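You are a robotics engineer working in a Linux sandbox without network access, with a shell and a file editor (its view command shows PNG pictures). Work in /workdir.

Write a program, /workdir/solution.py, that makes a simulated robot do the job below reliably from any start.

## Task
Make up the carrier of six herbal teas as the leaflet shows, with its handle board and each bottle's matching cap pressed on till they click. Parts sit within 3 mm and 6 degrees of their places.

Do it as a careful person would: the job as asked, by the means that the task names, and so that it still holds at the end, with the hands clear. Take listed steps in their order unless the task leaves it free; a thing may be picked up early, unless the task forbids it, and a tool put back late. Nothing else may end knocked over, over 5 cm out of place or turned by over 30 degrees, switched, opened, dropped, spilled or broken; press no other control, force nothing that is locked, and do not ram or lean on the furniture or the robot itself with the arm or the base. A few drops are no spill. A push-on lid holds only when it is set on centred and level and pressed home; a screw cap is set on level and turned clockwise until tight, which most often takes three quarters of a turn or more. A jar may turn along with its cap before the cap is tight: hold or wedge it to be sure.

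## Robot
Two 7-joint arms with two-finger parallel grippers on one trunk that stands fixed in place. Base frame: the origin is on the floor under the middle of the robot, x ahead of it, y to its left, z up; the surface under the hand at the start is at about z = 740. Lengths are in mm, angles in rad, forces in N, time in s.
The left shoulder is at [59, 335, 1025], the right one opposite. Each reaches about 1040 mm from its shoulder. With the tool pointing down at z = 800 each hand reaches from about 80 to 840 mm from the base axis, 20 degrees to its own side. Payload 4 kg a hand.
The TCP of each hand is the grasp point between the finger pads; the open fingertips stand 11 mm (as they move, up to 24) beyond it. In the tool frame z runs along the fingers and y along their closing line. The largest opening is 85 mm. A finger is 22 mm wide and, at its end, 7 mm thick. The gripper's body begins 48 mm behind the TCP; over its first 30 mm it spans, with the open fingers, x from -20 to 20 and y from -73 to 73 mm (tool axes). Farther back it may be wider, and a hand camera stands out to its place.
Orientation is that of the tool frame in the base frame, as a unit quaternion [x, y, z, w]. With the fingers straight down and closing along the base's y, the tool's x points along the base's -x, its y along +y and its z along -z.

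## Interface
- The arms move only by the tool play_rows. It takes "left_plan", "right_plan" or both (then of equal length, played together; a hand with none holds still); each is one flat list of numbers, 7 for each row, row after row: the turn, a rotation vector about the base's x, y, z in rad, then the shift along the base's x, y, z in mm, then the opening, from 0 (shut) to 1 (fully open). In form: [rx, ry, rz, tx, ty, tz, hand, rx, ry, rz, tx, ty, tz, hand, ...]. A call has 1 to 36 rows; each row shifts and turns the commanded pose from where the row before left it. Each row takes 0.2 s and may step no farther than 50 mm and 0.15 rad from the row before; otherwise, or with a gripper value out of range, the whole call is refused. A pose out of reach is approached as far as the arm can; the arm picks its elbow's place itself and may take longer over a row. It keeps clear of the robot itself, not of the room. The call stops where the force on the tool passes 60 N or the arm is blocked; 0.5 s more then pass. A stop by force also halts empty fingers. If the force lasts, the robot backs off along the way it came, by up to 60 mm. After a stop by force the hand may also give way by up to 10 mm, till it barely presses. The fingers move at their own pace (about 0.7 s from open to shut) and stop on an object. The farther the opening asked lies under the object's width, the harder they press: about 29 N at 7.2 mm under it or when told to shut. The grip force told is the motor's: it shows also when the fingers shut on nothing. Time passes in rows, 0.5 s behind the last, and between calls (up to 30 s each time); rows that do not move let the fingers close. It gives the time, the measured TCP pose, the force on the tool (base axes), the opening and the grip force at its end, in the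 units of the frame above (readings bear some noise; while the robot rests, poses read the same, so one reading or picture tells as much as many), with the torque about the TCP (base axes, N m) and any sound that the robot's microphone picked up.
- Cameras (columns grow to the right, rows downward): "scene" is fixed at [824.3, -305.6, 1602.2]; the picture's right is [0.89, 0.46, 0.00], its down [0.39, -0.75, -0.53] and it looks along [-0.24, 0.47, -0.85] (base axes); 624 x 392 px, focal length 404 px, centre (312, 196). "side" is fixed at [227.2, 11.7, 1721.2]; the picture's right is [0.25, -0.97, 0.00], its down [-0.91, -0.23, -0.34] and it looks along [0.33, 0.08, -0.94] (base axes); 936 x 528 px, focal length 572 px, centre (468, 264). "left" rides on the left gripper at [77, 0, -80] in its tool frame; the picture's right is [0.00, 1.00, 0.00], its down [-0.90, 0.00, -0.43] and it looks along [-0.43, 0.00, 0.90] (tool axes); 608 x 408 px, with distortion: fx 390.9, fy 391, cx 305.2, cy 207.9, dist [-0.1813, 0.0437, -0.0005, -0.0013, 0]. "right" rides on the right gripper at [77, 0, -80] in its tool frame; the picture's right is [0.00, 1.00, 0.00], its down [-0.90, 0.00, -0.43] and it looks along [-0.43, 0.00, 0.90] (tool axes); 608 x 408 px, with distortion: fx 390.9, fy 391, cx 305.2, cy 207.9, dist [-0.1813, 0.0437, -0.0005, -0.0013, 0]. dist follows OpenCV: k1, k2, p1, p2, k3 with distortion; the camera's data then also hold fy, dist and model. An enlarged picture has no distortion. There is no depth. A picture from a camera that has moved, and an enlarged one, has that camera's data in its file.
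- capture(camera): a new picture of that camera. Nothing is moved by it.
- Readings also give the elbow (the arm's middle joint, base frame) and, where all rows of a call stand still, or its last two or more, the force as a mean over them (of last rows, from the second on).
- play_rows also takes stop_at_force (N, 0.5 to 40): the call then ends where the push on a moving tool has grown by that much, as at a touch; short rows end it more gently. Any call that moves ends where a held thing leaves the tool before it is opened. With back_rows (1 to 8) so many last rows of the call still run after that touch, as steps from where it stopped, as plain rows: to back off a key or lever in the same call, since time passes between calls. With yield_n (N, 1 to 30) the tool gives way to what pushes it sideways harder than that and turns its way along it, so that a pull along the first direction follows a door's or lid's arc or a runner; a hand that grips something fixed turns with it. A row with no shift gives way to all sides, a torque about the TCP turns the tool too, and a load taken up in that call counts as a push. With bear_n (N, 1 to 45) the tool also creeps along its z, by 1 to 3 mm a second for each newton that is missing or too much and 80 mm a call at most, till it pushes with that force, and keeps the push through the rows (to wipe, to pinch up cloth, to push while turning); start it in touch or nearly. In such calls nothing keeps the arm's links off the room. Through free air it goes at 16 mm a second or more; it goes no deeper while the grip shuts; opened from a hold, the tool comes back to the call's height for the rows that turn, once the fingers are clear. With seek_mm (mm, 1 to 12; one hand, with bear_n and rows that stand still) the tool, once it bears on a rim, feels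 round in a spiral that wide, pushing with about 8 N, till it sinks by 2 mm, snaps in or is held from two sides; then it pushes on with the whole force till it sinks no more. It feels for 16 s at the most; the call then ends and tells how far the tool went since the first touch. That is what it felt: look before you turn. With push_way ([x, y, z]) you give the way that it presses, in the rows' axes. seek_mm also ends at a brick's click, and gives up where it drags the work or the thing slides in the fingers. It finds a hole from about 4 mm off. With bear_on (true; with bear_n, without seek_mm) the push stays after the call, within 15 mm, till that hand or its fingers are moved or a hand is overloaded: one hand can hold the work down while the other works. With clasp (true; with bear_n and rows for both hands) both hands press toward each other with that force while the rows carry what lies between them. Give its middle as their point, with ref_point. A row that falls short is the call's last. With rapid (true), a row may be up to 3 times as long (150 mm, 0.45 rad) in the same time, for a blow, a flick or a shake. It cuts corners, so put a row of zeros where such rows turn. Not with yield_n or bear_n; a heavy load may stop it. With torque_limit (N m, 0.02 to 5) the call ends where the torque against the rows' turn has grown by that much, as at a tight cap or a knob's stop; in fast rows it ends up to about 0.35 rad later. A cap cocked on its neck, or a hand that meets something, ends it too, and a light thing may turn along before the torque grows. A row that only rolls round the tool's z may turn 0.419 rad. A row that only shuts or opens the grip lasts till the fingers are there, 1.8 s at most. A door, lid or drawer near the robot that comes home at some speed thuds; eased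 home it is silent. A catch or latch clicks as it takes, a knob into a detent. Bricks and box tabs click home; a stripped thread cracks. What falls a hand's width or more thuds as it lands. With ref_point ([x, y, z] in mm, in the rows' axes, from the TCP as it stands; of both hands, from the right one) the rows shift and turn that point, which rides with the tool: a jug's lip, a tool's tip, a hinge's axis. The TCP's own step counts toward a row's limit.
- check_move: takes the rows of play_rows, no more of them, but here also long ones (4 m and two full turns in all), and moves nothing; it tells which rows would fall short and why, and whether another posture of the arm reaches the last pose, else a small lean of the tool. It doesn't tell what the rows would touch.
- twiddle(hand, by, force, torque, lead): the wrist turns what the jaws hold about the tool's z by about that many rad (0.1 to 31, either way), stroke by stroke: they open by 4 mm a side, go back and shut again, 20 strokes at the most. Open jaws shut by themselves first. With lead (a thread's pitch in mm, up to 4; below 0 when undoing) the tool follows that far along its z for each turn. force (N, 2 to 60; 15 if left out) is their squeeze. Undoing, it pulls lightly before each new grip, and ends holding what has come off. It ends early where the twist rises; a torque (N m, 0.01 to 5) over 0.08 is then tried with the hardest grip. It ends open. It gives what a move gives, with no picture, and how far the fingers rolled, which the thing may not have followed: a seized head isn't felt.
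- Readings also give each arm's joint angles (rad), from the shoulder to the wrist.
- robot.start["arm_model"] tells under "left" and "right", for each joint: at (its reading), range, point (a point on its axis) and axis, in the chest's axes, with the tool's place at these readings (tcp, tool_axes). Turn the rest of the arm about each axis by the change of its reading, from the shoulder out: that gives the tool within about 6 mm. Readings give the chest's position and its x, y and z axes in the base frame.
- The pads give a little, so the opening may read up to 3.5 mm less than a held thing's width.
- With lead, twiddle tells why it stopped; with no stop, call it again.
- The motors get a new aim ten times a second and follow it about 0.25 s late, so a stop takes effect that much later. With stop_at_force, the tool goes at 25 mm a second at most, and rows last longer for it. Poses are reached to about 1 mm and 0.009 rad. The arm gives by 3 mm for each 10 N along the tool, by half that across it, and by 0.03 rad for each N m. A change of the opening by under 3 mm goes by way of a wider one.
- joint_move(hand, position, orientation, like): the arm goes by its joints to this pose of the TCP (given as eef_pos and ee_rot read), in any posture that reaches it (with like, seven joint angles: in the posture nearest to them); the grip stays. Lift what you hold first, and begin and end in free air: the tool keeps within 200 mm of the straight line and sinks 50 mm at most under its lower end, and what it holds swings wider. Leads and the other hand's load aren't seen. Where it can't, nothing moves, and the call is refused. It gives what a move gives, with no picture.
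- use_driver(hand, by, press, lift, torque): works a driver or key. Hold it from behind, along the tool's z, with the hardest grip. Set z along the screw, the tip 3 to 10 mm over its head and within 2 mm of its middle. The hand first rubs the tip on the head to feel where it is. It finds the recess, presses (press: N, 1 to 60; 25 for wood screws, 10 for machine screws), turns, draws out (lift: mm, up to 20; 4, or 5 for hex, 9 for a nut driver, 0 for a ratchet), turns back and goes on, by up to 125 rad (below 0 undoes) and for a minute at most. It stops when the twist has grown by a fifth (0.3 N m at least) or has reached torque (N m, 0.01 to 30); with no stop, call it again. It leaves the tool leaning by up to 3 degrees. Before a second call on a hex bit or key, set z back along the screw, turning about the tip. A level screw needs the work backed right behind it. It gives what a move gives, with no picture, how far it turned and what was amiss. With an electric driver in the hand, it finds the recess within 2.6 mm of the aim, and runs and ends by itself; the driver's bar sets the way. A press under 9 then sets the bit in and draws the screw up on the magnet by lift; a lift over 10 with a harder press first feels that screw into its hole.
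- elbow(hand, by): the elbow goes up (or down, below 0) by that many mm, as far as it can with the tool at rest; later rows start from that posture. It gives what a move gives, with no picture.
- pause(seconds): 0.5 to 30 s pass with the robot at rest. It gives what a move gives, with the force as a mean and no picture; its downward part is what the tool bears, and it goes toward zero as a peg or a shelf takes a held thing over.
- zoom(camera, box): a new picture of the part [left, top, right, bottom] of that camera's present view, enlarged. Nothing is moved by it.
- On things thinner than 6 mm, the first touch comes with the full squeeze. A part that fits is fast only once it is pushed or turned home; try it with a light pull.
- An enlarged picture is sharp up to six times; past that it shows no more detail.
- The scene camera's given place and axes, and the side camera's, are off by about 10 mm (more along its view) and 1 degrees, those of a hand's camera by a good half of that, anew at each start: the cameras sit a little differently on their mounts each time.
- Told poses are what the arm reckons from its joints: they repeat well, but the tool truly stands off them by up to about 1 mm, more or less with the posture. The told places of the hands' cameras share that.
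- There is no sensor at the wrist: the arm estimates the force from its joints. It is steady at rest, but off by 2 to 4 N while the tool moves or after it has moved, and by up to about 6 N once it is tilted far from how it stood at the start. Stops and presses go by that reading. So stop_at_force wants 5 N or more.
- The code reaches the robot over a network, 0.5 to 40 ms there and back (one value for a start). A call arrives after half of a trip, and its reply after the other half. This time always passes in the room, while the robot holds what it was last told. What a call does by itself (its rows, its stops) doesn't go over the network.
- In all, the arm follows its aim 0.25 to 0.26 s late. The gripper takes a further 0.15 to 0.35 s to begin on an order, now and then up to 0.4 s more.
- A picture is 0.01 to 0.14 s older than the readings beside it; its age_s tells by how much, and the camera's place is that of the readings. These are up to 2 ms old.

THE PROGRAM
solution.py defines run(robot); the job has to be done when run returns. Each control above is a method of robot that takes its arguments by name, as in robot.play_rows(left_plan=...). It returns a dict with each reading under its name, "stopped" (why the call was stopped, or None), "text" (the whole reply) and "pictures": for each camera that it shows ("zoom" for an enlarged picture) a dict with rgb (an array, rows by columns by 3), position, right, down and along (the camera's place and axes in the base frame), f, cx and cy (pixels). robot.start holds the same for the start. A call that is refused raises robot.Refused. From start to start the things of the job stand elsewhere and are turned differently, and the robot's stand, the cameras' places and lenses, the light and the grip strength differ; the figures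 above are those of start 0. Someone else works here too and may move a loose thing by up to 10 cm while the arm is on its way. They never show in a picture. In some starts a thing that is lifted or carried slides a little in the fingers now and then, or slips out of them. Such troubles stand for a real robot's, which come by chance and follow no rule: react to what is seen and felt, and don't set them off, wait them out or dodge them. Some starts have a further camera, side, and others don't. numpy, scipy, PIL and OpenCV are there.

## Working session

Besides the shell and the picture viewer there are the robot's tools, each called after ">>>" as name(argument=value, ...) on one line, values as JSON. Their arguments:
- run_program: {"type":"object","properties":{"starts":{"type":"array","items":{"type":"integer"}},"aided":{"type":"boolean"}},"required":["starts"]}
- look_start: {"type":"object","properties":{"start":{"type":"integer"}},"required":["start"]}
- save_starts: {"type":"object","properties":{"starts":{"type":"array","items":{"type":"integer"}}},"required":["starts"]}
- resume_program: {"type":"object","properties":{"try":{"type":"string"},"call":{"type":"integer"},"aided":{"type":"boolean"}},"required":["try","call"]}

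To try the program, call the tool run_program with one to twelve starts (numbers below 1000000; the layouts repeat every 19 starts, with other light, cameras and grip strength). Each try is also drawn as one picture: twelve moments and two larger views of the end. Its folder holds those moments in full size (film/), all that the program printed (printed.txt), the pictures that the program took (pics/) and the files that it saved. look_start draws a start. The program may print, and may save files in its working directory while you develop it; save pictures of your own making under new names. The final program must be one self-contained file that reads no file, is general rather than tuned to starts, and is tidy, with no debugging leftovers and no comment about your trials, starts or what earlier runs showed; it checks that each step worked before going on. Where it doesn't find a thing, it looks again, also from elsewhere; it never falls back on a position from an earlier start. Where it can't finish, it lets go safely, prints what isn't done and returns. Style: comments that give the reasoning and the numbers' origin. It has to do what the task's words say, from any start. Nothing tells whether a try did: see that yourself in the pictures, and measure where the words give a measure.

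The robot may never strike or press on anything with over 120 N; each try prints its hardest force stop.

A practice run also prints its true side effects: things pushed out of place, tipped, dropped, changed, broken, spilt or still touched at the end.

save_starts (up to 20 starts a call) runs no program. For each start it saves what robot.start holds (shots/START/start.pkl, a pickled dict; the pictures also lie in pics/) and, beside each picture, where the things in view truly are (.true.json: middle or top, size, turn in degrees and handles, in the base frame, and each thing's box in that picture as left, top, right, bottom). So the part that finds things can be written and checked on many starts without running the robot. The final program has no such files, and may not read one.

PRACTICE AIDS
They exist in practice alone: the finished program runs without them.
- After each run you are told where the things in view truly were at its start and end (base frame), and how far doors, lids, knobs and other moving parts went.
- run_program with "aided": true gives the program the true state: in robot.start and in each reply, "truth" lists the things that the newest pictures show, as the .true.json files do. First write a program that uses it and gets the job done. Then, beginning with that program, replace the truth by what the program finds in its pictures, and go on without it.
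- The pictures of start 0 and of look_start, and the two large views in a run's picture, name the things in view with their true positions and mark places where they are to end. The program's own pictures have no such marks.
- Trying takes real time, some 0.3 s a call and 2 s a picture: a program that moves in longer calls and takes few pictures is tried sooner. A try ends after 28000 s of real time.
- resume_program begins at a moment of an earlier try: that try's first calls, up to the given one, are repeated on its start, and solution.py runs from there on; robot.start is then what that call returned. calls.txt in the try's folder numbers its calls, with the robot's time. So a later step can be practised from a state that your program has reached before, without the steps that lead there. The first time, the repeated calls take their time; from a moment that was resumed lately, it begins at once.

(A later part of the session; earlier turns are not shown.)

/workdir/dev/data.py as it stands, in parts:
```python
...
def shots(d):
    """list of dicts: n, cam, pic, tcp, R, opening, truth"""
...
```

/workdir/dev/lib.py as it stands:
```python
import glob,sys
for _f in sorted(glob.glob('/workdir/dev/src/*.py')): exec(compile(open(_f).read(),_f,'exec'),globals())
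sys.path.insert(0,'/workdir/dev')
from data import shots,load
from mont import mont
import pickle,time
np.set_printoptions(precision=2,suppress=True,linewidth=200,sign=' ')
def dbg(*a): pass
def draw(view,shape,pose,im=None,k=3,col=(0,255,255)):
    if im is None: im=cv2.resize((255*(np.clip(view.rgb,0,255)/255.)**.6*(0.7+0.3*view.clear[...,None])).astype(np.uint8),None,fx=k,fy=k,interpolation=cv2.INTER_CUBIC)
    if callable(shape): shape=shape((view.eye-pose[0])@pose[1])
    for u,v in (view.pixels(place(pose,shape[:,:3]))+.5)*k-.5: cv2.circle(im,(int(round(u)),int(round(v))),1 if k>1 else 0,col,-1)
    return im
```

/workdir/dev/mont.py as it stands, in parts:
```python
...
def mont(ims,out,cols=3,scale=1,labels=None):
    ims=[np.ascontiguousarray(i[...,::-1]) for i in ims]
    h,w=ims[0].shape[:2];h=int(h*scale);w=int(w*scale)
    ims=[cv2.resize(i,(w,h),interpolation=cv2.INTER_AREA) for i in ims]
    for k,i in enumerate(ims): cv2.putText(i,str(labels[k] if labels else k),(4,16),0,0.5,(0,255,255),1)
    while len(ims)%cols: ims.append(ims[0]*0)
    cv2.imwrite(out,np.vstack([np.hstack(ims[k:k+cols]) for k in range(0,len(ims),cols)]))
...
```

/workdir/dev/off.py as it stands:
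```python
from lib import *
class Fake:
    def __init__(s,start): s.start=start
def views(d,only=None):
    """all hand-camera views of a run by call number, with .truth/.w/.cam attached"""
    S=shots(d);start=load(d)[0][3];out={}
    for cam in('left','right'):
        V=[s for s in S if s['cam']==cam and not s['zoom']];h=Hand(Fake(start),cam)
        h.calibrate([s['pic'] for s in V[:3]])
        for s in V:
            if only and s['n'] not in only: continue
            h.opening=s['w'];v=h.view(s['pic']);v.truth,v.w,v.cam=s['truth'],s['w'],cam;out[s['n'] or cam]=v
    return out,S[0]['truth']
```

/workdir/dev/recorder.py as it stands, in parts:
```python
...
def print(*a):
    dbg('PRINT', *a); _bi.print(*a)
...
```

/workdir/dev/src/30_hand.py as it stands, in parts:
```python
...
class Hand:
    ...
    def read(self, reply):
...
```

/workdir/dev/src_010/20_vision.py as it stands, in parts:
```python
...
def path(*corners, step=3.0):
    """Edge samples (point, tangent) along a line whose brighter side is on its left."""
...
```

>>> run_program(starts=[38,39,40,41,42,43,44,45,46,47,48,49], aided=true)

```text
start 38: the program ran to its end; ended at 98 s after 81 calls; force stops 0; side effects: none; picture: runs/011_start38/film.png
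truly, at the start (base frame, mm): wooden bottle carrier middle [632.0, 126.0, 771.0], turned -95.0 degrees; short divider middle [749.0, -35.0, 777.0], turned 0.0 degrees; short divider middle [749.0, -75.0, 777.0], turned 0.0 degrees; yellow tea bottle middle [445.0, 190.0, 802.0], turned -4.0 degrees; yellow tea bottle middle [739.0, 405.0, 802.0], turned 34.0 degrees; red tea bottle middle [720.0, 289.0, 802.0], turned 9.0 degrees; red tea bottle middle [521.0, 288.0, 802.0], turned 50.0 degrees; green tea bottle middle [630.0, 303.0, 802.0], turned -11.0 degrees; green tea bottle middle [506.0, 373.0, 802.0], turned 14.0 degrees; handle board middle [749.0, -115.0, 829.0], turned 0.0 degrees; yellow bottle cap middle [575.0, -34.0, 747.0], turned 62.0 degrees; yellow bottle cap middle [444.0, -34.0, 747.0], turned 71.0 degrees; red bottle cap middle [503.0, -118.0, 747.0], turned 108.0 degrees; red bottle cap middle [514.0, -30.0, 747.0], turned 90.0 degrees; green bottle cap middle [626.0, -198.0, 747.0], turned 119.0 degrees; green bottle cap middle [599.0, -121.0, 747.0], turned 93.0 degrees
truly, at the end (base frame, mm): wooden bottle carrier middle [632.0, 126.0, 771.0], turned -95.0 degrees; short divider middle [754.0, -35.0, 777.0], turned 0.0 degrees; short divider middle [749.0, -75.0, 777.0], turned 0.0 degrees; yellow tea bottle middle [445.0, 189.0, 802.0], turned -6.0 degrees; yellow tea bottle middle [739.0, 405.0, 802.0], turned 34.0 degrees; red tea bottle middle [720.0, 289.0, 802.0], turned 9.0 degrees; red tea bottle middle [521.0, 288.0, 802.0], turned 50.0 degrees; green tea bottle middle [630.0, 303.0, 802.0], turned -11.0 degrees; green tea bottle middle [506.0, 373.0, 802.0], turned 14.0 degrees; handle board middle [749.0, -115.0, 829.0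], turned 0.0 degrees; yellow bottle cap middle [575.0, -34.0, 747.0], turned 62.0 degrees; yellow bottle cap middle [444.0, -34.0, 747.0], turned 71.0 degrees; red bottle cap middle [503.0, -118.0, 747.0], turned 108.0 degrees; red bottle cap middle [514.0, -30.0, 747.0], turned 90.0 degrees; green bottle cap middle [626.0, -198.0, 747.0], turned 119.0 degrees; green bottle cap middle [599.0, -121.0, 747.0], turned 93.0 degrees
d1

start 39: the program ran to its end; ended at 103 s after 84 calls; force stops 0; side effects: none; picture: runs/011_start39/film.png
truly, at the start (base frame, mm): wooden bottle carrier middle [700.0, 107.0, 771.0], turned -82.0 degrees; short divider middle [749.0, -35.0, 777.0], turned 0.0 degrees; short divider middle [749.0, -75.0, 777.0], turned 0.0 degrees; yellow tea bottle middle [548.0, 185.0, 802.0], turned -64.0 degrees; yellow tea bottle middle [721.0, 387.0, 802.0], turned 47.0 degrees; red tea bottle middle [752.0, 296.0, 802.0], turned 30.0 degrees; red tea bottle middle [617.0, 420.0, 802.0], turned 1.0 degrees; green tea bottle middle [665.0, 280.0, 802.0], turned 4.0 degrees; green tea bottle middle [461.0, 270.0, 802.0], turned -7.0 degrees; handle board middle [749.0, -115.0, 829.0], turned 0.0 degrees; yellow bottle cap middle [577.0, 47.0, 747.0], turned 78.0 degrees; yellow bottle cap middle [503.0, -189.0, 747.0], turned 97.0 degrees; red bottle cap middle [526.0, -113.0, 747.0], turned 79.0 degrees; red bottle cap middle [404.0, 81.0, 747.0], turned 116.0 degrees; green bottle cap middle [666.0, -164.0, 747.0], turned 61.0 degrees; green bottle cap middle [492.0, -13.0, 747.0], turned 80.0 degrees
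truly, at the end (base frame, mm): wooden bottle carrier middle [700.0, 107.0, 771.0], turned -83.0 degrees; short divider middle [699.0, 119.0, 750.0], turned 68.0 degrees; short divider middle [749.0, -75.0, 777.0], turned 0.0 degrees; yellow tea bottle middle [548.0, 185.0, 802.0], turned -64.0 degrees; yellow tea bottle middle [745.0, 245.0, 765.0], turned 92.0 degrees; red tea bottle middle [752.0, 296.0, 802.0], turned 25.0 degrees; red tea bottle middle [617.0, 420.0, 802.0], turned 1.0 degrees; green tea bottle middle [662.0, 281.0, 802.0], turned 3.0 degrees; green tea bottle middle [461.0, 270.0, 802.0], turned -7.0 degrees; handle board middle [749.0, -115.0, 829.0], turned 0.0 degrees; yellow bottle cap middle [577.0, 47.0, 747.0], turned 78.0 degrees; yellow bottle cap middle [503.0, -189.0, 747.0], turned 97.0 degrees; red bottle cap middle [526.0, -113.0, 747.0], turned 79.0 degrees; red bottle cap middle [404.0, 81.0, 747.0], turned 116.0 degrees; green bottle cap middle [666.0, -164.0, 747.0], turned 61.0 degrees; green bottle cap middle [492.0, -13.0, 747.0], turned 80.0 degrees
d1

start 40: the program crashed; ended at 68 s after 42 calls; force stops 0; side effects: none; picture: runs/011_start40/film.png
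truly, at the start (base frame, mm): wooden bottle carrier middle [650.0, 115.0, 771.0], turned -83.0 degrees; short divider middle [749.0, -35.0, 777.0], turned 0.0 degrees; short divider middle [749.0, -75.0, 777.0], turned 0.0 degrees; yellow tea bottle middle [483.0, 255.0, 802.0], turned -5.0 degrees; yellow tea bottle middle [751.0, 410.0, 802.0], turned 55.0 degrees; red tea bottle middle [721.0, 323.0, 802.0], turned 9.0 degrees; red tea bottle middle [643.0, 386.0, 802.0], turned 6.0 degrees; green tea bottle middle [554.0, 278.0, 802.0], turned -5.0 degrees; green tea bottle middle [476.0, 331.0, 802.0], turned 0.0 degrees; handle board middle [749.0, -115.0, 829.0], turned 0.0 degrees; yellow bottle cap middle [600.0, -34.0, 747.0], turned 95.0 degrees; yellow bottle cap middle [435.0, -178.0, 747.0], turned 66.0 degrees; red bottle cap middle [410.0, -11.0, 747.0], turned 74.0 degrees; red bottle cap middle [505.0, 44.0, 747.0], turned 58.0 degrees; green bottle cap middle [552.0, -186.0, 747.0], turned 98.0 degrees; green bottle cap middle [474.0, -36.0, 747.0], turned 102.0 degrees
truly, at the end (base frame, mm): wooden bottle carrier middle [650.0, 115.0, 771.0], turned -83.0 degrees; short divider middle [749.0, -35.0, 777.0], turned 0.0 degrees; short divider middle [749.0, -75.0, 777.0], turned 0.0 degrees; yellow tea bottle middle [483.0, 255.0, 802.0], turned -5.0 degrees; yellow tea bottle middle [751.0, 410.0, 802.0], turned 55.0 degrees; red tea bottle middle [721.0, 323.0, 802.0], turned 9.0 degrees; red tea bottle middle [643.0, 386.0, 802.0], turned 6.0 degrees; green tea bottle middle [554.0, 278.0, 802.0], turned -5.0 degrees; green tea bottle middle [476.0, 331.0, 802.0], turned 0.0 degrees; handle board middle [802.0, -164.0, 825.0], turned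 25.0 degrees; yellow bottle cap middle [600.0, -34.0, 747.0], turned 95.0 degrees; yellow bottle cap middle [435.0, -178.0, 747.0], turned 66.0 degrees; red bottle cap middle [410.0, -11.0, 747.0], turned 74.0 degrees; red bottle cap middle [505.0, 44.0, 747.0], turned 58.0 degrees; green bottle cap middle [552.0, -186.0, 747.0], turned 98.0 degrees; green bottle cap middle [474.0, -36.0, 747.0], turned 102.0 degrees
h
Traceback (most recent call last):
  File "solution.py", line 1194, in run
    try: _run(_REC)
         ~~~~^^^^^^
  File "solution.py", line 1083, in run
    Job(robot).work()
    ~~~~~~~~~~~~~~~^^
  File "solution.py", line 1146, in _work
    one(R, STEPS[2], WAIT)
    ~~~^^^^^^^^^^^^^^^^^^^
  File "solution.py", line 1139, in one
    _ring(self, L, c)
    ~~~~~^^^^^^^^^^^^
  File "solution.py", line 1092, in _ring
    self.travel(hand, hand.within_reach(join(camera, (-LENS[0], np.eye(3)))), WIDE)
    ~~~~~~~~~~~^^^^^^^^^^^^^^^^^^^^^^^^^^^^^^^^^^^^^^^^^^^^^^^^^^^^^^^^^^^^^^^^^^^^
  File "solution.py", line 901, in travel
    hand.go(*way, opening=opening, pace=30 if hand.load else 45)
    ~~~~~~~^^^^^^^^^^^^^^^^^^^^^^^^^^^^^^^^^^^^^^^^^^^^^^^^^^^^^
  File "solution.py", line 414, in go
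    raise Setback('the arm fell short')
<run_path>.Setback: the arm fell short

start 41: the program ran to its end; ended at 102 s after 83 calls; force stops 0; side effects: none; picture: runs/011_start41/film.png
truly, at the start (base frame, mm): wooden bottle carrier middle [671.0, 121.0, 771.0], turned -102.0 degrees; short divider middle [749.0, -35.0, 777.0], turned 0.0 degrees; short divider middle [749.0, -75.0, 777.0], turned 0.0 degrees; yellow tea bottle middle [460.0, 211.0, 802.0], turned -3.0 degrees; yellow tea bottle middle [804.0, 372.0, 802.0], turned 43.0 degrees; red tea bottle middle [710.0, 313.0, 802.0], turned 27.0 degrees; red tea bottle middle [609.0, 375.0, 802.0], turned -5.0 degrees; green tea bottle middle [535.0, 173.0, 802.0], turned 19.0 degrees; green tea bottle middle [538.0, 290.0, 802.0], turned 15.0 degrees; handle board middle [749.0, -115.0, 829.0], turned 0.0 degrees; yellow bottle cap middle [467.0, 59.0, 747.0], turned 115.0 degrees; yellow bottle cap middle [436.0, -117.0, 747.0], turned 91.0 degrees; red bottle cap middle [410.0, -50.0, 747.0], turned 52.0 degrees; red bottle cap middle [546.0, -23.0, 747.0], turned 91.0 degrees; green bottle cap middle [514.0, -181.0, 747.0], turned 124.0 degrees; green bottle cap middle [588.0, -136.0, 747.0], turned 92.0 degrees
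truly, at the end (base frame, mm): wooden bottle carrier middle [671.0, 121.0, 771.0], turned -102.0 degrees; short divider middle [692.0, 168.0, 779.0], turned -6.0 degrees; short divider middle [749.0, -75.0, 777.0], turned 0.0 degrees; yellow tea bottle middle [460.0, 211.0, 802.0], turned -3.0 degrees; yellow tea bottle middle [804.0, 372.0, 802.0], turned 43.0 degrees; red tea bottle middle [710.0, 313.0, 802.0], turned 27.0 degrees; red tea bottle middle [609.0, 375.0, 802.0], turned -5.0 degrees; green tea bottle middle [678.0, 105.0, 795.0], turned 55.0 degrees; green tea bottle middle [538.0, 290.0, 802.0], turned 15.0 degrees; handle board middle [749.0, -115.0, 829.0], turned 0.0 degrees; yellow bottle cap middle [467.0, 59.0, 747.0], turned 115.0 degrees; yellow bottle cap middle [436.0, -117.0, 747.0], turned 91.0 degrees; red bottle cap middle [410.0, -50.0, 747.0], turned 52.0 degrees; red bottle cap middle [546.0, -23.0, 747.0], turned 91.0 degrees; green bottle cap middle [514.0, -181.0, 747.0], turned 124.0 degrees; green bottle cap middle [588.0, -136.0, 747.0], turned 92.0 degrees
d1

start 42: the program ran to its end; ended at 181 s after 135 calls; force stops 0; side effects: none; picture: runs/011_start42/film.png
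truly, at the start (base frame, mm): wooden bottle carrier middle [631.0, 124.0, 771.0], turned -82.0 degrees; short divider middle [749.0, -35.0, 777.0], turned 0.0 degrees; short divider middle [749.0, -75.0, 777.0], turned 0.0 degrees; yellow tea bottle middle [470.0, 279.0, 802.0], turned -62.0 degrees; yellow tea bottle middle [727.0, 390.0, 802.0], turned 59.0 degrees; red tea bottle middle [703.0, 290.0, 802.0], turned 46.0 degrees; red tea bottle middle [642.0, 430.0, 802.0], turned 17.0 degrees; green tea bottle middle [571.0, 304.0, 802.0], turned 1.0 degrees; green tea bottle middle [450.0, 366.0, 802.0], turned -38.0 degrees; handle board middle [753.0, -115.0, 829.0], turned 0.0 degrees; yellow bottle cap middle [476.0, 48.0, 747.0], turned 77.0 degrees; yellow bottle cap middle [457.0, -190.0, 747.0], turned 105.0 degrees; red bottle cap middle [505.0, -89.0, 747.0], turned 97.0 degrees; red bottle cap middle [574.0, -27.0, 747.0], turned 73.0 degrees; green bottle cap middle [598.0, -167.0, 747.0], turned 81.0 degrees; green bottle cap middle [624.0, -105.0, 747.0], turned 79.0 degrees
truly, at the end (base frame, mm): wooden bottle carrier middle [632.0, 124.0, 771.0], turned -82.0 degrees; short divider middle [627.0, 154.0, 781.0], turned 8.0 degrees; short divider middle [751.0, -43.0, 760.0], turned 1.0 degrees; yellow tea bottle middle [470.0, 279.0, 802.0], turned -62.0 degrees; yellow tea bottle middle [727.0, 390.0, 802.0], turned 59.0 degrees; red tea bottle middle [703.0, 290.0, 802.0], turned 46.0 degrees; red tea bottle middle [642.0, 430.0, 802.0], turned 17.0 degrees; green tea bottle middle [571.0, 304.0, 802.0], turned 1.0 degrees; green tea bottle middle [623.0, 111.0, 795.0], turned -43.0 degrees; handle board middle [650.0, -234.0, 776.0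], turned -54.0 degrees; yellow bottle cap middle [476.0, 48.0, 747.0], turned 77.0 degrees; yellow bottle cap middle [457.0, -190.0, 747.0], turned 105.0 degrees; red bottle cap middle [505.0, -89.0, 747.0], turned 97.0 degrees; red bottle cap middle [574.0, -27.0, 747.0], turned 73.0 degrees; green bottle cap middle [598.0, -167.0, 747.0], turned 81.0 degrees; green bottle cap middle [619.0, -125.0, 747.0], turned 28.0 degrees
d2

start 43: the program crashed; ended at 70 s after 42 calls; force stops 0; side effects: none; picture: runs/011_start43/film.png
truly, at the start (base frame, mm): wooden bottle carrier middle [609.0, 115.0, 771.0], turned -101.0 degrees; short divider middle [749.0, -35.0, 777.0], turned 0.0 degrees; short divider middle [749.0, -75.0, 777.0], turned 0.0 degrees; yellow tea bottle middle [432.0, 223.0, 802.0], turned -28.0 degrees; yellow tea bottle middle [793.0, 385.0, 802.0], turned 47.0 degrees; red tea bottle middle [743.0, 226.0, 802.0], turned 40.0 degrees; red tea bottle middle [636.0, 423.0, 802.0], turned 20.0 degrees; green tea bottle middle [611.0, 275.0, 802.0], turned -21.0 degrees; green tea bottle middle [500.0, 324.0, 802.0], turned -30.0 degrees; handle board middle [749.0, -115.0, 829.0], turned 0.0 degrees; yellow bottle cap middle [483.0, 61.0, 747.0], turned 99.0 degrees; yellow bottle cap middle [449.0, -103.0, 747.0], turned 62.0 degrees; red bottle cap middle [599.0, -43.0, 747.0], turned 103.0 degrees; red bottle cap middle [448.0, -14.0, 747.0], turned 101.0 degrees; green bottle cap middle [515.0, -44.0, 747.0], turned 106.0 degrees; green bottle cap middle [608.0, -136.0, 747.0], turned 119.0 degrees
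truly, at the end (base frame, mm): wooden bottle carrier middle [609.0, 115.0, 771.0], turned -101.0 degrees; short divider middle [749.0, -35.0, 777.0], turned 0.0 degrees; short divider middle [749.0, -73.0, 777.0], turned 0.0 degrees; yellow tea bottle middle [432.0, 223.0, 802.0], turned -28.0 degrees; yellow tea bottle middle [793.0, 385.0, 802.0], turned 47.0 degrees; red tea bottle middle [743.0, 226.0, 802.0], turned 40.0 degrees; red tea bottle middle [636.0, 423.0, 802.0], turned 20.0 degrees; green tea bottle middle [611.0, 275.0, 802.0], turned -21.0 degrees; green tea bottle middle [500.0, 324.0, 802.0], turned -30.0 degrees; handle board middle [733.0, -129.0, 787.0], turned 15.0 degrees; yellow bottle cap middle [483.0, 61.0, 747.0], turned 99.0 degrees; yellow bottle cap middle [449.0, -103.0, 747.0], turned 62.0 degrees; red bottle cap middle [599.0, -43.0, 747.0], turned 103.0 degrees; red bottle cap middle [448.0, -14.0, 747.0], turned 101.0 degrees; green bottle cap middle [515.0, -44.0, 747.0], turned 106.0 degrees; green bottle cap middle [608.0, -136.0, 747.0], turned 119.0 degrees
h
Traceback (most recent call last):
  File "solution.py", line 1194, in run
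    try: _run(_REC)
         ~~~~^^^^^^
  File "solution.py", line 1083, in run
    Job(robot).work()
    ~~~~~~~~~~~~~~~^^
  File "solution.py", line 1146, in _work
    one(R, STEPS[2], WAIT)
    ~~~^^^^^^^^^^^^^^^^^^^
  File "solution.py", line 1139, in one
    _ring(self, L, c)
    ~~~~~^^^^^^^^^^^^
  File "solution.py", line 1092, in _ring
    self.travel(hand, hand.within_reach(join(camera, (-LENS[0], np.eye(3)))), WIDE)
    ~~~~~~~~~~~^^^^^^^^^^^^^^^^^^^^^^^^^^^^^^^^^^^^^^^^^^^^^^^^^^^^^^^^^^^^^^^^^^^^
  File "solution.py", line 901, in travel
    hand.go(*way, opening=opening, pace=30 if hand.load else 45)
    ~~~~~~~^^^^^^^^^^^^^^^^^^^^^^^^^^^^^^^^^^^^^^^^^^^^^^^^^^^^^
  File "solution.py", line 414, in go
    raise Setback('the arm fell short')
<run_path>.Setback: the arm fell short

start 44: the program crashed; ended at 64 s after 35 calls; force stops 0; side effects: none; picture: runs/011_start44/film.png
truly, at the start (base frame, mm): wooden bottle carrier middle [685.0, 117.0, 771.0], turned -98.0 degrees; short divider middle [749.0, -35.0, 777.0], turned 0.0 degrees; short divider middle [749.0, -75.0, 777.0], turned 0.0 degrees; yellow tea bottle middle [452.0, 229.0, 802.0], turned -73.0 degrees; yellow tea bottle middle [725.0, 406.0, 802.0], turned 51.0 degrees; red tea bottle middle [723.0, 288.0, 802.0], turned 39.0 degrees; red tea bottle middle [629.0, 420.0, 802.0], turned 48.0 degrees; green tea bottle middle [550.0, 247.0, 802.0], turned -16.0 degrees; green tea bottle middle [470.0, 361.0, 802.0], turned -40.0 degrees; handle board middle [749.0, -115.0, 829.0], turned 0.0 degrees; yellow bottle cap middle [647.0, -39.0, 747.0], turned 97.0 degrees; yellow bottle cap middle [420.0, -42.0, 747.0], turned 111.0 degrees; red bottle cap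 middle [517.0, -115.0, 747.0], turned 74.0 degrees; red bottle cap middle [547.0, 25.0, 747.0], turned 89.0 degrees; green bottle cap middle [688.0, -196.0, 747.0], turned 95.0 degrees; green bottle cap middle [613.0, -144.0, 747.0], turned 126.0 degrees
truly, at the end (base frame, mm): wooden bottle carrier middle [685.0, 117.0, 771.0], turned -98.0 degrees; short divider middle [749.0, -35.0, 777.0], turned 0.0 degrees; short divider middle [749.0, -75.0, 777.0], turned 0.0 degrees; yellow tea bottle middle [452.0, 229.0, 802.0], turned -73.0 degrees; yellow tea bottle middle [725.0, 406.0, 802.0], turned 51.0 degrees; red tea bottle middle [723.0, 288.0, 802.0], turned 39.0 degrees; red tea bottle middle [629.0, 420.0, 802.0], turned 48.0 degrees; green tea bottle middle [550.0, 247.0, 802.0], turned -16.0 degrees; green tea bottle middle [470.0, 361.0, 802.0], turned -40.0 degrees; handle board middle [579.0, -448.0, 794.0], turned 1.0 degrees; yellow bottle cap middle [647.0, -39.0, 747.0], turned 97.0 degrees; yellow bottle cap middle [420.0, -42.0, 747.0], turned 111.0 degrees; red bottle cap middle [517.0, -115.0, 747.0], turned 74.0 degrees; red bottle cap middle [547.0, 25.0, 747.0], turned 89.0 degrees; green bottle cap middle [688.0, -196.0, 747.0], turned 95.0 degrees; green bottle cap middle [613.0, -144.0, 747.0], turned 126.0 degrees
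h
Traceback (most recent call last):
  File "solution.py", line 1194, in run
    try: _run(_REC)
         ~~~~^^^^^^
  File "solution.py", line 1083, in run
    Job(robot).work()
    ~~~~~~~~~~~~~~~^^
  File "solution.py", line 1146, in _work
    one(R, STEPS[2], WAIT)
    ~~~^^^^^^^^^^^^^^^^^^^
  File "solution.py", line 1139, in one
    _ring(self, L, c)
    ~~~~~^^^^^^^^^^^^
  File "solution.py", line 1092, in _ring
    self.travel(hand, hand.within_reach(join(camera, (-LENS[0], np.eye(3)))), WIDE)
    ~~~~~~~~~~~^^^^^^^^^^^^^^^^^^^^^^^^^^^^^^^^^^^^^^^^^^^^^^^^^^^^^^^^^^^^^^^^^^^^
  File "solution.py", line 901, in travel
    hand.go(*way, opening=opening, pace=30 if hand.load else 45)
    ~~~~~~~^^^^^^^^^^^^^^^^^^^^^^^^^^^^^^^^^^^^^^^^^^^^^^^^^^^^^
  File "solution.py", line 414, in go
    raise Setback('the arm fell short')
<run_path>.Setback: the arm fell short

start 45: the program ran to its end; ended at 109 s after 83 calls; force stops 0; side effects: none; picture: runs/011_start45/film.png
truly, at the start (base frame, mm): wooden bottle carrier middle [697.0, 129.0, 771.0], turned -83.0 degrees; short divider middle [749.0, -35.0, 777.0], turned 0.0 degrees; short divider middle [749.0, -75.0, 777.0], turned 0.0 degrees; yellow tea bottle middle [437.0, 212.0, 802.0], turned -59.0 degrees; yellow tea bottle middle [736.0, 391.0, 802.0], turned 37.0 degrees; red tea bottle middle [715.0, 304.0, 802.0], turned 41.0 degrees; red tea bottle middle [628.0, 424.0, 802.0], turned 4.0 degrees; green tea bottle middle [571.0, 285.0, 802.0], turned 15.0 degrees; green tea bottle middle [450.0, 358.0, 802.0], turned 11.0 degrees; handle board middle [749.0, -115.0, 829.0], turned 0.0 degrees; yellow bottle cap middle [495.0, 55.0, 747.0], turned 127.0 degrees; yellow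 bottle cap middle [479.0, -158.0, 747.0], turned 103.0 degrees; red bottle cap middle [407.0, -6.0, 747.0], turned 113.0 degrees; red bottle cap middle [501.0, -42.0, 747.0], turned 78.0 degrees; green bottle cap middle [591.0, -202.0, 747.0], turned 128.0 degrees; green bottle cap middle [591.0, -96.0, 747.0], turned 55.0 degrees
truly, at the end (base frame, mm): wooden bottle carrier middle [697.0, 129.0, 771.0], turned -83.0 degrees; short divider middle [749.0, -35.0, 777.0], turned 0.0 degrees; short divider middle [749.0, -75.0, 777.0], turned 0.0 degrees; yellow tea bottle middle [437.0, 212.0, 802.0], turned -59.0 degrees; yellow tea bottle middle [714.0, 76.0, 795.0], turned -117.0 degrees; red tea bottle middle [715.0, 304.0, 802.0], turned 41.0 degrees; red tea bottle middle [628.0, 424.0, 802.0], turned 4.0 degrees; green tea bottle middle [571.0, 285.0, 802.0], turned 15.0 degrees; green tea bottle middle [450.0, 358.0, 802.0], turned 11.0 degrees; handle board middle [945.0, -96.0, 811.0], turned -156.0 degrees; yellow bottle cap middle [495.0, 55.0, 747.0], turned 127.0 degrees; yellow bottle cap middle [479.0, -158.0, 747.0], turned 103.0 degrees; red bottle cap middle [407.0, -6.0, 747.0], turned 113.0 degrees; red bottle cap middle [501.0, -42.0, 747.0], turned 78.0 degrees; green bottle cap middle [591.0, -202.0, 747.0], turned 128.0 degrees; green bottle cap middle [591.0, -96.0, 747.0], turned 55.0 degrees
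h

start 46: the program ran to its end; ended at 97 s after 81 calls; force stops 0; side effects: none; picture: runs/011_start46/film.png
truly, at the start (base frame, mm): wooden bottle carrier middle [619.0, 126.0, 771.0], turned -93.0 degrees; short divider middle [749.0, -35.0, 777.0], turned 0.0 degrees; short divider middle [749.0, -75.0, 777.0], turned 0.0 degrees; yellow tea bottle middle [486.0, 240.0, 802.0], turned -45.0 degrees; yellow tea bottle middle [745.0, 408.0, 802.0], turned 48.0 degrees; red tea bottle middle [765.0, 174.0, 802.0], turned 44.0 degrees; red tea bottle middle [639.0, 400.0, 802.0], turned 30.0 degrees; green tea bottle middle [709.0, 297.0, 802.0], turned 23.0 degrees; green tea bottle middle [515.0, 334.0, 802.0], turned -7.0 degrees; handle board middle [749.0, -115.0, 829.0], turned 0.0 degrees; yellow bottle cap middle [650.0, -69.0, 747.0], turned 122.0 degrees; yellow bottle cap middle [426.0, -73.0, 747.0], turned 52.0 degrees; red bottle cap middle [426.0, 20.0, 747.0], turned 57.0 degrees; red bottle cap middle [439.0, 86.0, 747.0], turned 92.0 degrees; green bottle cap middle [517.0, -196.0, 747.0], turned 74.0 degrees; green bottle cap middle [493.0, -56.0, 747.0], turned 108.0 degrees
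truly, at the end (base frame, mm): wooden bottle carrier middle [619.0, 126.0, 771.0], turned -93.0 degrees; short divider middle [658.0, -11.0, 754.0], turned -2.0 degrees; short divider middle [749.0, -75.0, 777.0], turned 0.0 degrees; yellow tea bottle middle [486.0, 240.0, 802.0], turned -45.0 degrees; yellow tea bottle middle [745.0, 408.0, 802.0], turned 48.0 degrees; red tea bottle middle [746.0, 36.0, 765.0], turned -142.0 degrees; red tea bottle middle [639.0, 400.0, 802.0], turned 30.0 degrees; green tea bottle middle [709.0, 297.0, 802.0], turned 23.0 degrees; green tea bottle middle [515.0, 334.0, 802.0], turned -7.0 degrees; handle board middle [749.0, -115.0, 829.0], turned 0.0 degrees; yellow bottle cap middle [650.0, -69.0, 747.0], turned 122.0 degrees; yellow bottle cap middle [426.0, -73.0, 747.0], turned 52.0 degrees; red bottle cap middle [426.0, 20.0, 747.0], turned 57.0 degrees; red bottle cap middle [439.0, 86.0, 747.0], turned 92.0 degrees; green bottle cap middle [517.0, -196.0, 747.0], turned 74.0 degrees; green bottle cap middle [493.0, -56.0, 747.0], turned 108.0 degrees
d1

start 47: the program ran to its end; ended at 101 s after 82 calls; force stops 0; side effects: none; picture: runs/011_start47/film.png
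truly, at the start (base frame, mm): wooden bottle carrier middle [654.0, 121.0, 771.0], turned -102.0 degrees; short divider middle [749.0, -35.0, 777.0], turned 0.0 degrees; short divider middle [749.0, -75.0, 777.0], turned 0.0 degrees; yellow tea bottle middle [534.0, 288.0, 802.0], turned -62.0 degrees; yellow tea bottle middle [725.0, 415.0, 802.0], turned 64.0 degrees; red tea bottle middle [713.0, 333.0, 802.0], turned 13.0 degrees; red tea bottle middle [623.0, 366.0, 802.0], turned 32.0 degrees; green tea bottle middle [615.0, 283.0, 802.0], turned 0.0 degrees; green tea bottle middle [448.0, 353.0, 802.0], turned 1.0 degrees; handle board middle [749.0, -115.0, 829.0], turned 0.0 degrees; yellow bottle cap middle [631.0, -39.0, 747.0], turned 66.0 degrees; yellow bottle cap middle [435.0, -177.0, 747.0], turned 74.0 degrees; red bottle cap middle [439.0, -27.0, 747.0], turned 103.0 degrees; red bottle cap middle [531.0, -22.0, 747.0], turned 94.0 degrees; green bottle cap middle [522.0, -164.0, 747.0], turned 76.0 degrees; green bottle cap middle [614.0, -123.0, 747.0], turned 75.0 degrees
truly, at the end (base frame, mm): wooden bottle carrier middle [654.0, 120.0, 771.0], turned -103.0 degrees; short divider middle [777.0, 59.0, 742.0], turned 11.0 degrees; short divider middle [749.0, -75.0, 777.0], turned 0.0 degrees; yellow tea bottle middle [534.0, 288.0, 802.0], turned -62.0 degrees; yellow tea bottle middle [725.0, 415.0, 802.0], turned 64.0 degrees; red tea bottle middle [713.0, 333.0, 802.0], turned 13.0 degrees; red tea bottle middle [623.0, 366.0, 802.0], turned 32.0 degrees; green tea bottle middle [650.0, 101.0, 773.0], turned 28.0 degrees; green tea bottle middle [448.0, 353.0, 802.0], turned 1.0 degrees; handle board middle [749.0, -115.0, 829.0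], turned 0.0 degrees; yellow bottle cap middle [631.0, -39.0, 747.0], turned 66.0 degrees; yellow bottle cap middle [435.0, -177.0, 747.0], turned 74.0 degrees; red bottle cap middle [439.0, -27.0, 747.0], turned 103.0 degrees; red bottle cap middle [531.0, -22.0, 747.0], turned 94.0 degrees; green bottle cap middle [522.0, -164.0, 747.0], turned 76.0 degrees; green bottle cap middle [614.0, -123.0, 747.0], turned 75.0 degrees
d1

start 48: the program crashed; ended at 97 s after 74 calls; force stops 1, the hardest at 60 N; side effects: none; picture: runs/011_start48/film.png
truly, at the start (base frame, mm): wooden bottle carrier middle [698.0, 109.0, 771.0], turned -88.0 degrees; short divider middle [749.0, -35.0, 777.0], turned 0.0 degrees; short divider middle [749.0, -75.0, 777.0], turned 0.0 degrees; yellow tea bottle middle [452.0, 231.0, 802.0], turned -30.0 degrees; yellow tea bottle middle [741.0, 386.0, 802.0], turned 40.0 degrees; red tea bottle middle [738.0, 276.0, 802.0], turned 49.0 degrees; red tea bottle middle [616.0, 367.0, 802.0], turned 21.0 degrees; green tea bottle middle [539.0, 195.0, 802.0], turned 22.0 degrees; green tea bottle middle [439.0, 334.0, 802.0], turned -19.0 degrees; handle board middle [749.0, -115.0, 829.0], turned 0.0 degrees; yellow bottle cap middle [597.0, -40.0, 747.0], turned 100.0 degrees; yellow bottle cap middle [524.0, -155.0, 747.0], turned 88.0 degrees; red bottle cap middle [593.0, 18.0, 747.0], turned 94.0 degrees; red bottle cap middle [514.0, 31.0, 747.0], turned 67.0 degrees; green bottle cap middle [695.0, -167.0, 747.0], turned 125.0 degrees; green bottle cap middle [526.0, -42.0, 747.0], turned 77.0 degrees
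truly, at the end (base frame, mm): wooden bottle carrier middle [698.0, 109.0, 771.0], turned -88.0 degrees; short divider middle [749.0, -35.0, 777.0], turned 0.0 degrees; short divider middle [749.0, -75.0, 777.0], turned 0.0 degrees; yellow tea bottle middle [452.0, 231.0, 802.0], turned -30.0 degrees; yellow tea bottle middle [741.0, 386.0, 802.0], turned 40.0 degrees; red tea bottle middle [738.0, 276.0, 802.0], turned 49.0 degrees; red tea bottle middle [616.0, 366.0, 802.0], turned 20.0 degrees; green tea bottle middle [539.0, 195.0, 802.0], turned 22.0 degrees; green tea bottle middle [439.0, 334.0, 802.0], turned -19.0 degrees; handle board middle [734.0, -120.0, 836.0], turned -1.0 degrees; yellow bottle cap middle [597.0, -40.0, 747.0], turned 100.0 degrees; yellow bottle cap middle [524.0, -155.0, 747.0], turned 88.0 degrees; red bottle cap middle [593.0, 18.0, 747.0], turned 94.0 degrees; red bottle cap middle [514.0, 31.0, 747.0], turned 67.0 degrees; green bottle cap middle [695.0, -167.0, 747.0], turned 125.0 degrees; green bottle cap middle [526.0, -42.0, 747.0], turned 77.0 degrees
h
Traceback (most recent call last):
  File "solution.py", line 1194, in run
    try: _run(_REC)
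         ~~~~^^^^^^
  File "solution.py", line 1083, in run
    Job(robot).work()
    ~~~~~~~~~~~~~~~^^
  File "solution.py", line 1161, in _work
    one(L, STEPS[3 + rng.integers(6)])
    ~~~^^^^^^^^^^^^^^^^^^^^^^^^^^^^^^^
  File "solution.py", line 1139, in one
    _ring(self, L, c)
    ~~~~~^^^^^^^^^^^^
  File "solution.py", line 1092, in _ring
    self.travel(hand, hand.within_reach(join(camera, (-LENS[0], np.eye(3)))), WIDE)
    ~~~~~~~~~~~^^^^^^^^^^^^^^^^^^^^^^^^^^^^^^^^^^^^^^^^^^^^^^^^^^^^^^^^^^^^^^^^^^^^
  File "solution.py", line 901, in travel
    hand.go(*way, opening=opening, pace=30 if hand.load else 45)
    ~~~~~~~^^^^^^^^^^^^^^^^^^^^^^^^^^^^^^^^^^^^^^^^^^^^^^^^^^^^^
  File "solution.py", line 410, in go
    raise Setback('a move was stopped: ' + self.stopped)
<run_path>.Setback: a move was stopped: stopped in row 4 (left hand): the force on the tool passed its limit at 60 N (the readings are from after the stop); the commanded pose is now the measured one

start 49: the program ran to its end; ended at 97 s after 80 calls; force stops 0; side effects: none; picture: runs/011_start49/film.png
truly, at the start (base frame, mm): wooden bottle carrier middle [678.0, 111.0, 771.0], turned -84.0 degrees; short divider middle [749.0, -35.0, 777.0], turned 0.0 degrees; short divider middle [749.0, -75.0, 777.0], turned 0.0 degrees; yellow tea bottle middle [541.0, 242.0, 802.0], turned -69.0 degrees; yellow tea bottle middle [743.0, 407.0, 802.0], turned 51.0 degrees; red tea bottle middle [718.0, 306.0, 802.0], turned 47.0 degrees; red tea bottle middle [666.0, 384.0, 802.0], turned 0.0 degrees; green tea bottle middle [633.0, 282.0, 802.0], turned -3.0 degrees; green tea bottle middle [576.0, 372.0, 802.0], turned 5.0 degrees; handle board middle [749.0, -115.0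, 829.0], turned 0.0 degrees; yellow bottle cap middle [608.0, -42.0, 747.0], turned 79.0 degrees; yellow bottle cap middle [431.0, -168.0, 747.0], turned 61.0 degrees; red bottle cap middle [454.0, 14.0, 747.0], turned 108.0 degrees; red bottle cap middle [422.0, 87.0, 747.0], turned 63.0 degrees; green bottle cap middle [660.0, -178.0, 747.0], turned 56.0 degrees; green bottle cap middle [480.0, -77.0, 747.0], turned 117.0 degrees
truly, at the end (base frame, mm): wooden bottle carrier middle [678.0, 111.0, 771.0], turned -84.0 degrees; short divider middle [728.0, 14.0, 773.0], turned 6.0 degrees; short divider middle [749.0, -75.0, 777.0], turned 0.0 degrees; yellow tea bottle middle [541.0, 243.0, 802.0], turned -71.0 degrees; yellow tea bottle middle [743.0, 407.0, 802.0], turned 51.0 degrees; red tea bottle middle [718.0, 306.0, 802.0], turned 47.0 degrees; red tea bottle middle [666.0, 384.0, 802.0], turned 0.0 degrees; green tea bottle middle [633.0, 282.0, 802.0], turned -3.0 degrees; green tea bottle middle [576.0, 372.0, 802.0], turned 5.0 degrees; handle board middle [749.0, -115.0, 829.0], turned 0.0 degrees; yellow bottle cap middle [608.0, -42.0, 747.0], turned 79.0 degrees; yellow bottle cap middle [431.0, -168.0, 747.0], turned 61.0 degrees; red bottle cap middle [454.0, 14.0, 747.0], turned 108.0 degrees; red bottle cap middle [422.0, 87.0, 747.0], turned 63.0 degrees; green bottle cap middle [660.0, -178.0, 747.0], turned 56.0 degrees; green bottle cap middle [480.0, -77.0, 747.0], turned 117.0 degrees
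d1
```

```bash
cd /workdir && cat > /tmp/a.py <<'EOF'
import sys,re;sys.path.insert(0,'/workdir/dev')
from off import *
ims=[];lab=[]
for d in sorted(glob.glob('runs/011_*')):
    log=open(d+'/log.txt').read();S=shots(d)
    for m in re.finditer(r'\[(\d+)\] DROP (.*?) (\d+) (\d+) \[(.*)\]',log):
        c=[s for s in S if s['n']>int(m[1])]
        if not c: print(d[9:],m[2],m[3],m[4],m[5]);continue
        s=c[0];kind=m[2].split()[-1]
        t=[(np.round(x['centre']).astype(int).tolist(),x['yaw'],x['tilt']) for x in s['truth'] if (kind in x['name'] and 'cap' not in x['name']) and x['tilt']>1]
        print(d[9:],m[1],m[2],m[3],m[4],np.round([float(x) for x in m[5].split()]),t)
        ims.append((255*(s['pic']['rgb']/255.)**.7).astype(np.uint8));lab.append(d[14:]+':'+str(s['n']))
mont(ims,'v/m.png',4,0.65,lab)
EOF
python /tmp/a.py; grep -h PRINT runs/011*/log.txt | grep -i setb
```

```text
start38 30 divider 1 9 [731. -14. 903.] []
start38 61 yellow bottle 3 11 [  443.   190.  1046.] []
start39 29 divider 10 16 [ 691.  135.  903.] [([699, 120, 750], 68.0, 90)]
start39 60 yellow bottle 13 21 [  667.   184.  1066.] [([745, 245, 765], 92.0, 90)]
start40 32 handle 12 20 [ 614. -310. 1050.] []
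start41 29 divider 10 16 [ 674.  151.  903.] [([681, 152, 778], 8.0, 91)]
start41 62 green bottle 13 20 [  688.    56.  1070.] [([678, 105, 795], 55.0, 65)]
start42 62 divider 3 11 [705. -20. 902.] [([751, -43, 760], 1.0, 90)]
start42 85 handle 14 22 [  629.    66.  1049.] [([650, -234, 776], -54.0, 67)]
start42 115 green bottle 22 27 [  667.    67.  1066.] [([623, 111, 795], -43.0, 65)]
start43 32 handle 12 20 [ 613. -309. 1050.] [([733, -129, 787], 15.0, 58)]
start44 handle 17 21  599.89 -329.54 1048.93
start45 31 handle 7 15 [ 676. -212. 1054.] [([945, -96, 811], -156.0, 108)]
start45 62 yellow bottle 16 21 [  657.   186.  1067.] [([714, 76, 795], -117.0, 65)]
start46 29 divider 6 14 [ 667.   80.  901.] [([667, -6, 755], 2.0, 90)]
start46 60 red bottle 9 17 [  653.   145.  1066.] [([746, 36, 765], -142.0, 90)]
start47 29 divider 9 17 [ 654.  150.  903.] [([777, 59, 742], 11.0, 90)]
start47 59 green bottle 14 21 [  608.    69.  1067.] [([650, 101, 773], 28.0, 90)]
start48 30 handle 6 14 [ 689. -194. 1049.] [([734, -120, 836], -1.0, 8)]
start48 60 red bottle 3 11 [  614.   365.  1042.] []
start49 29 divider 7 15 [ 677.  119.  902.] []
start49 61 yellow bottle 7 15 [  588.   205.  1066.] []
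```

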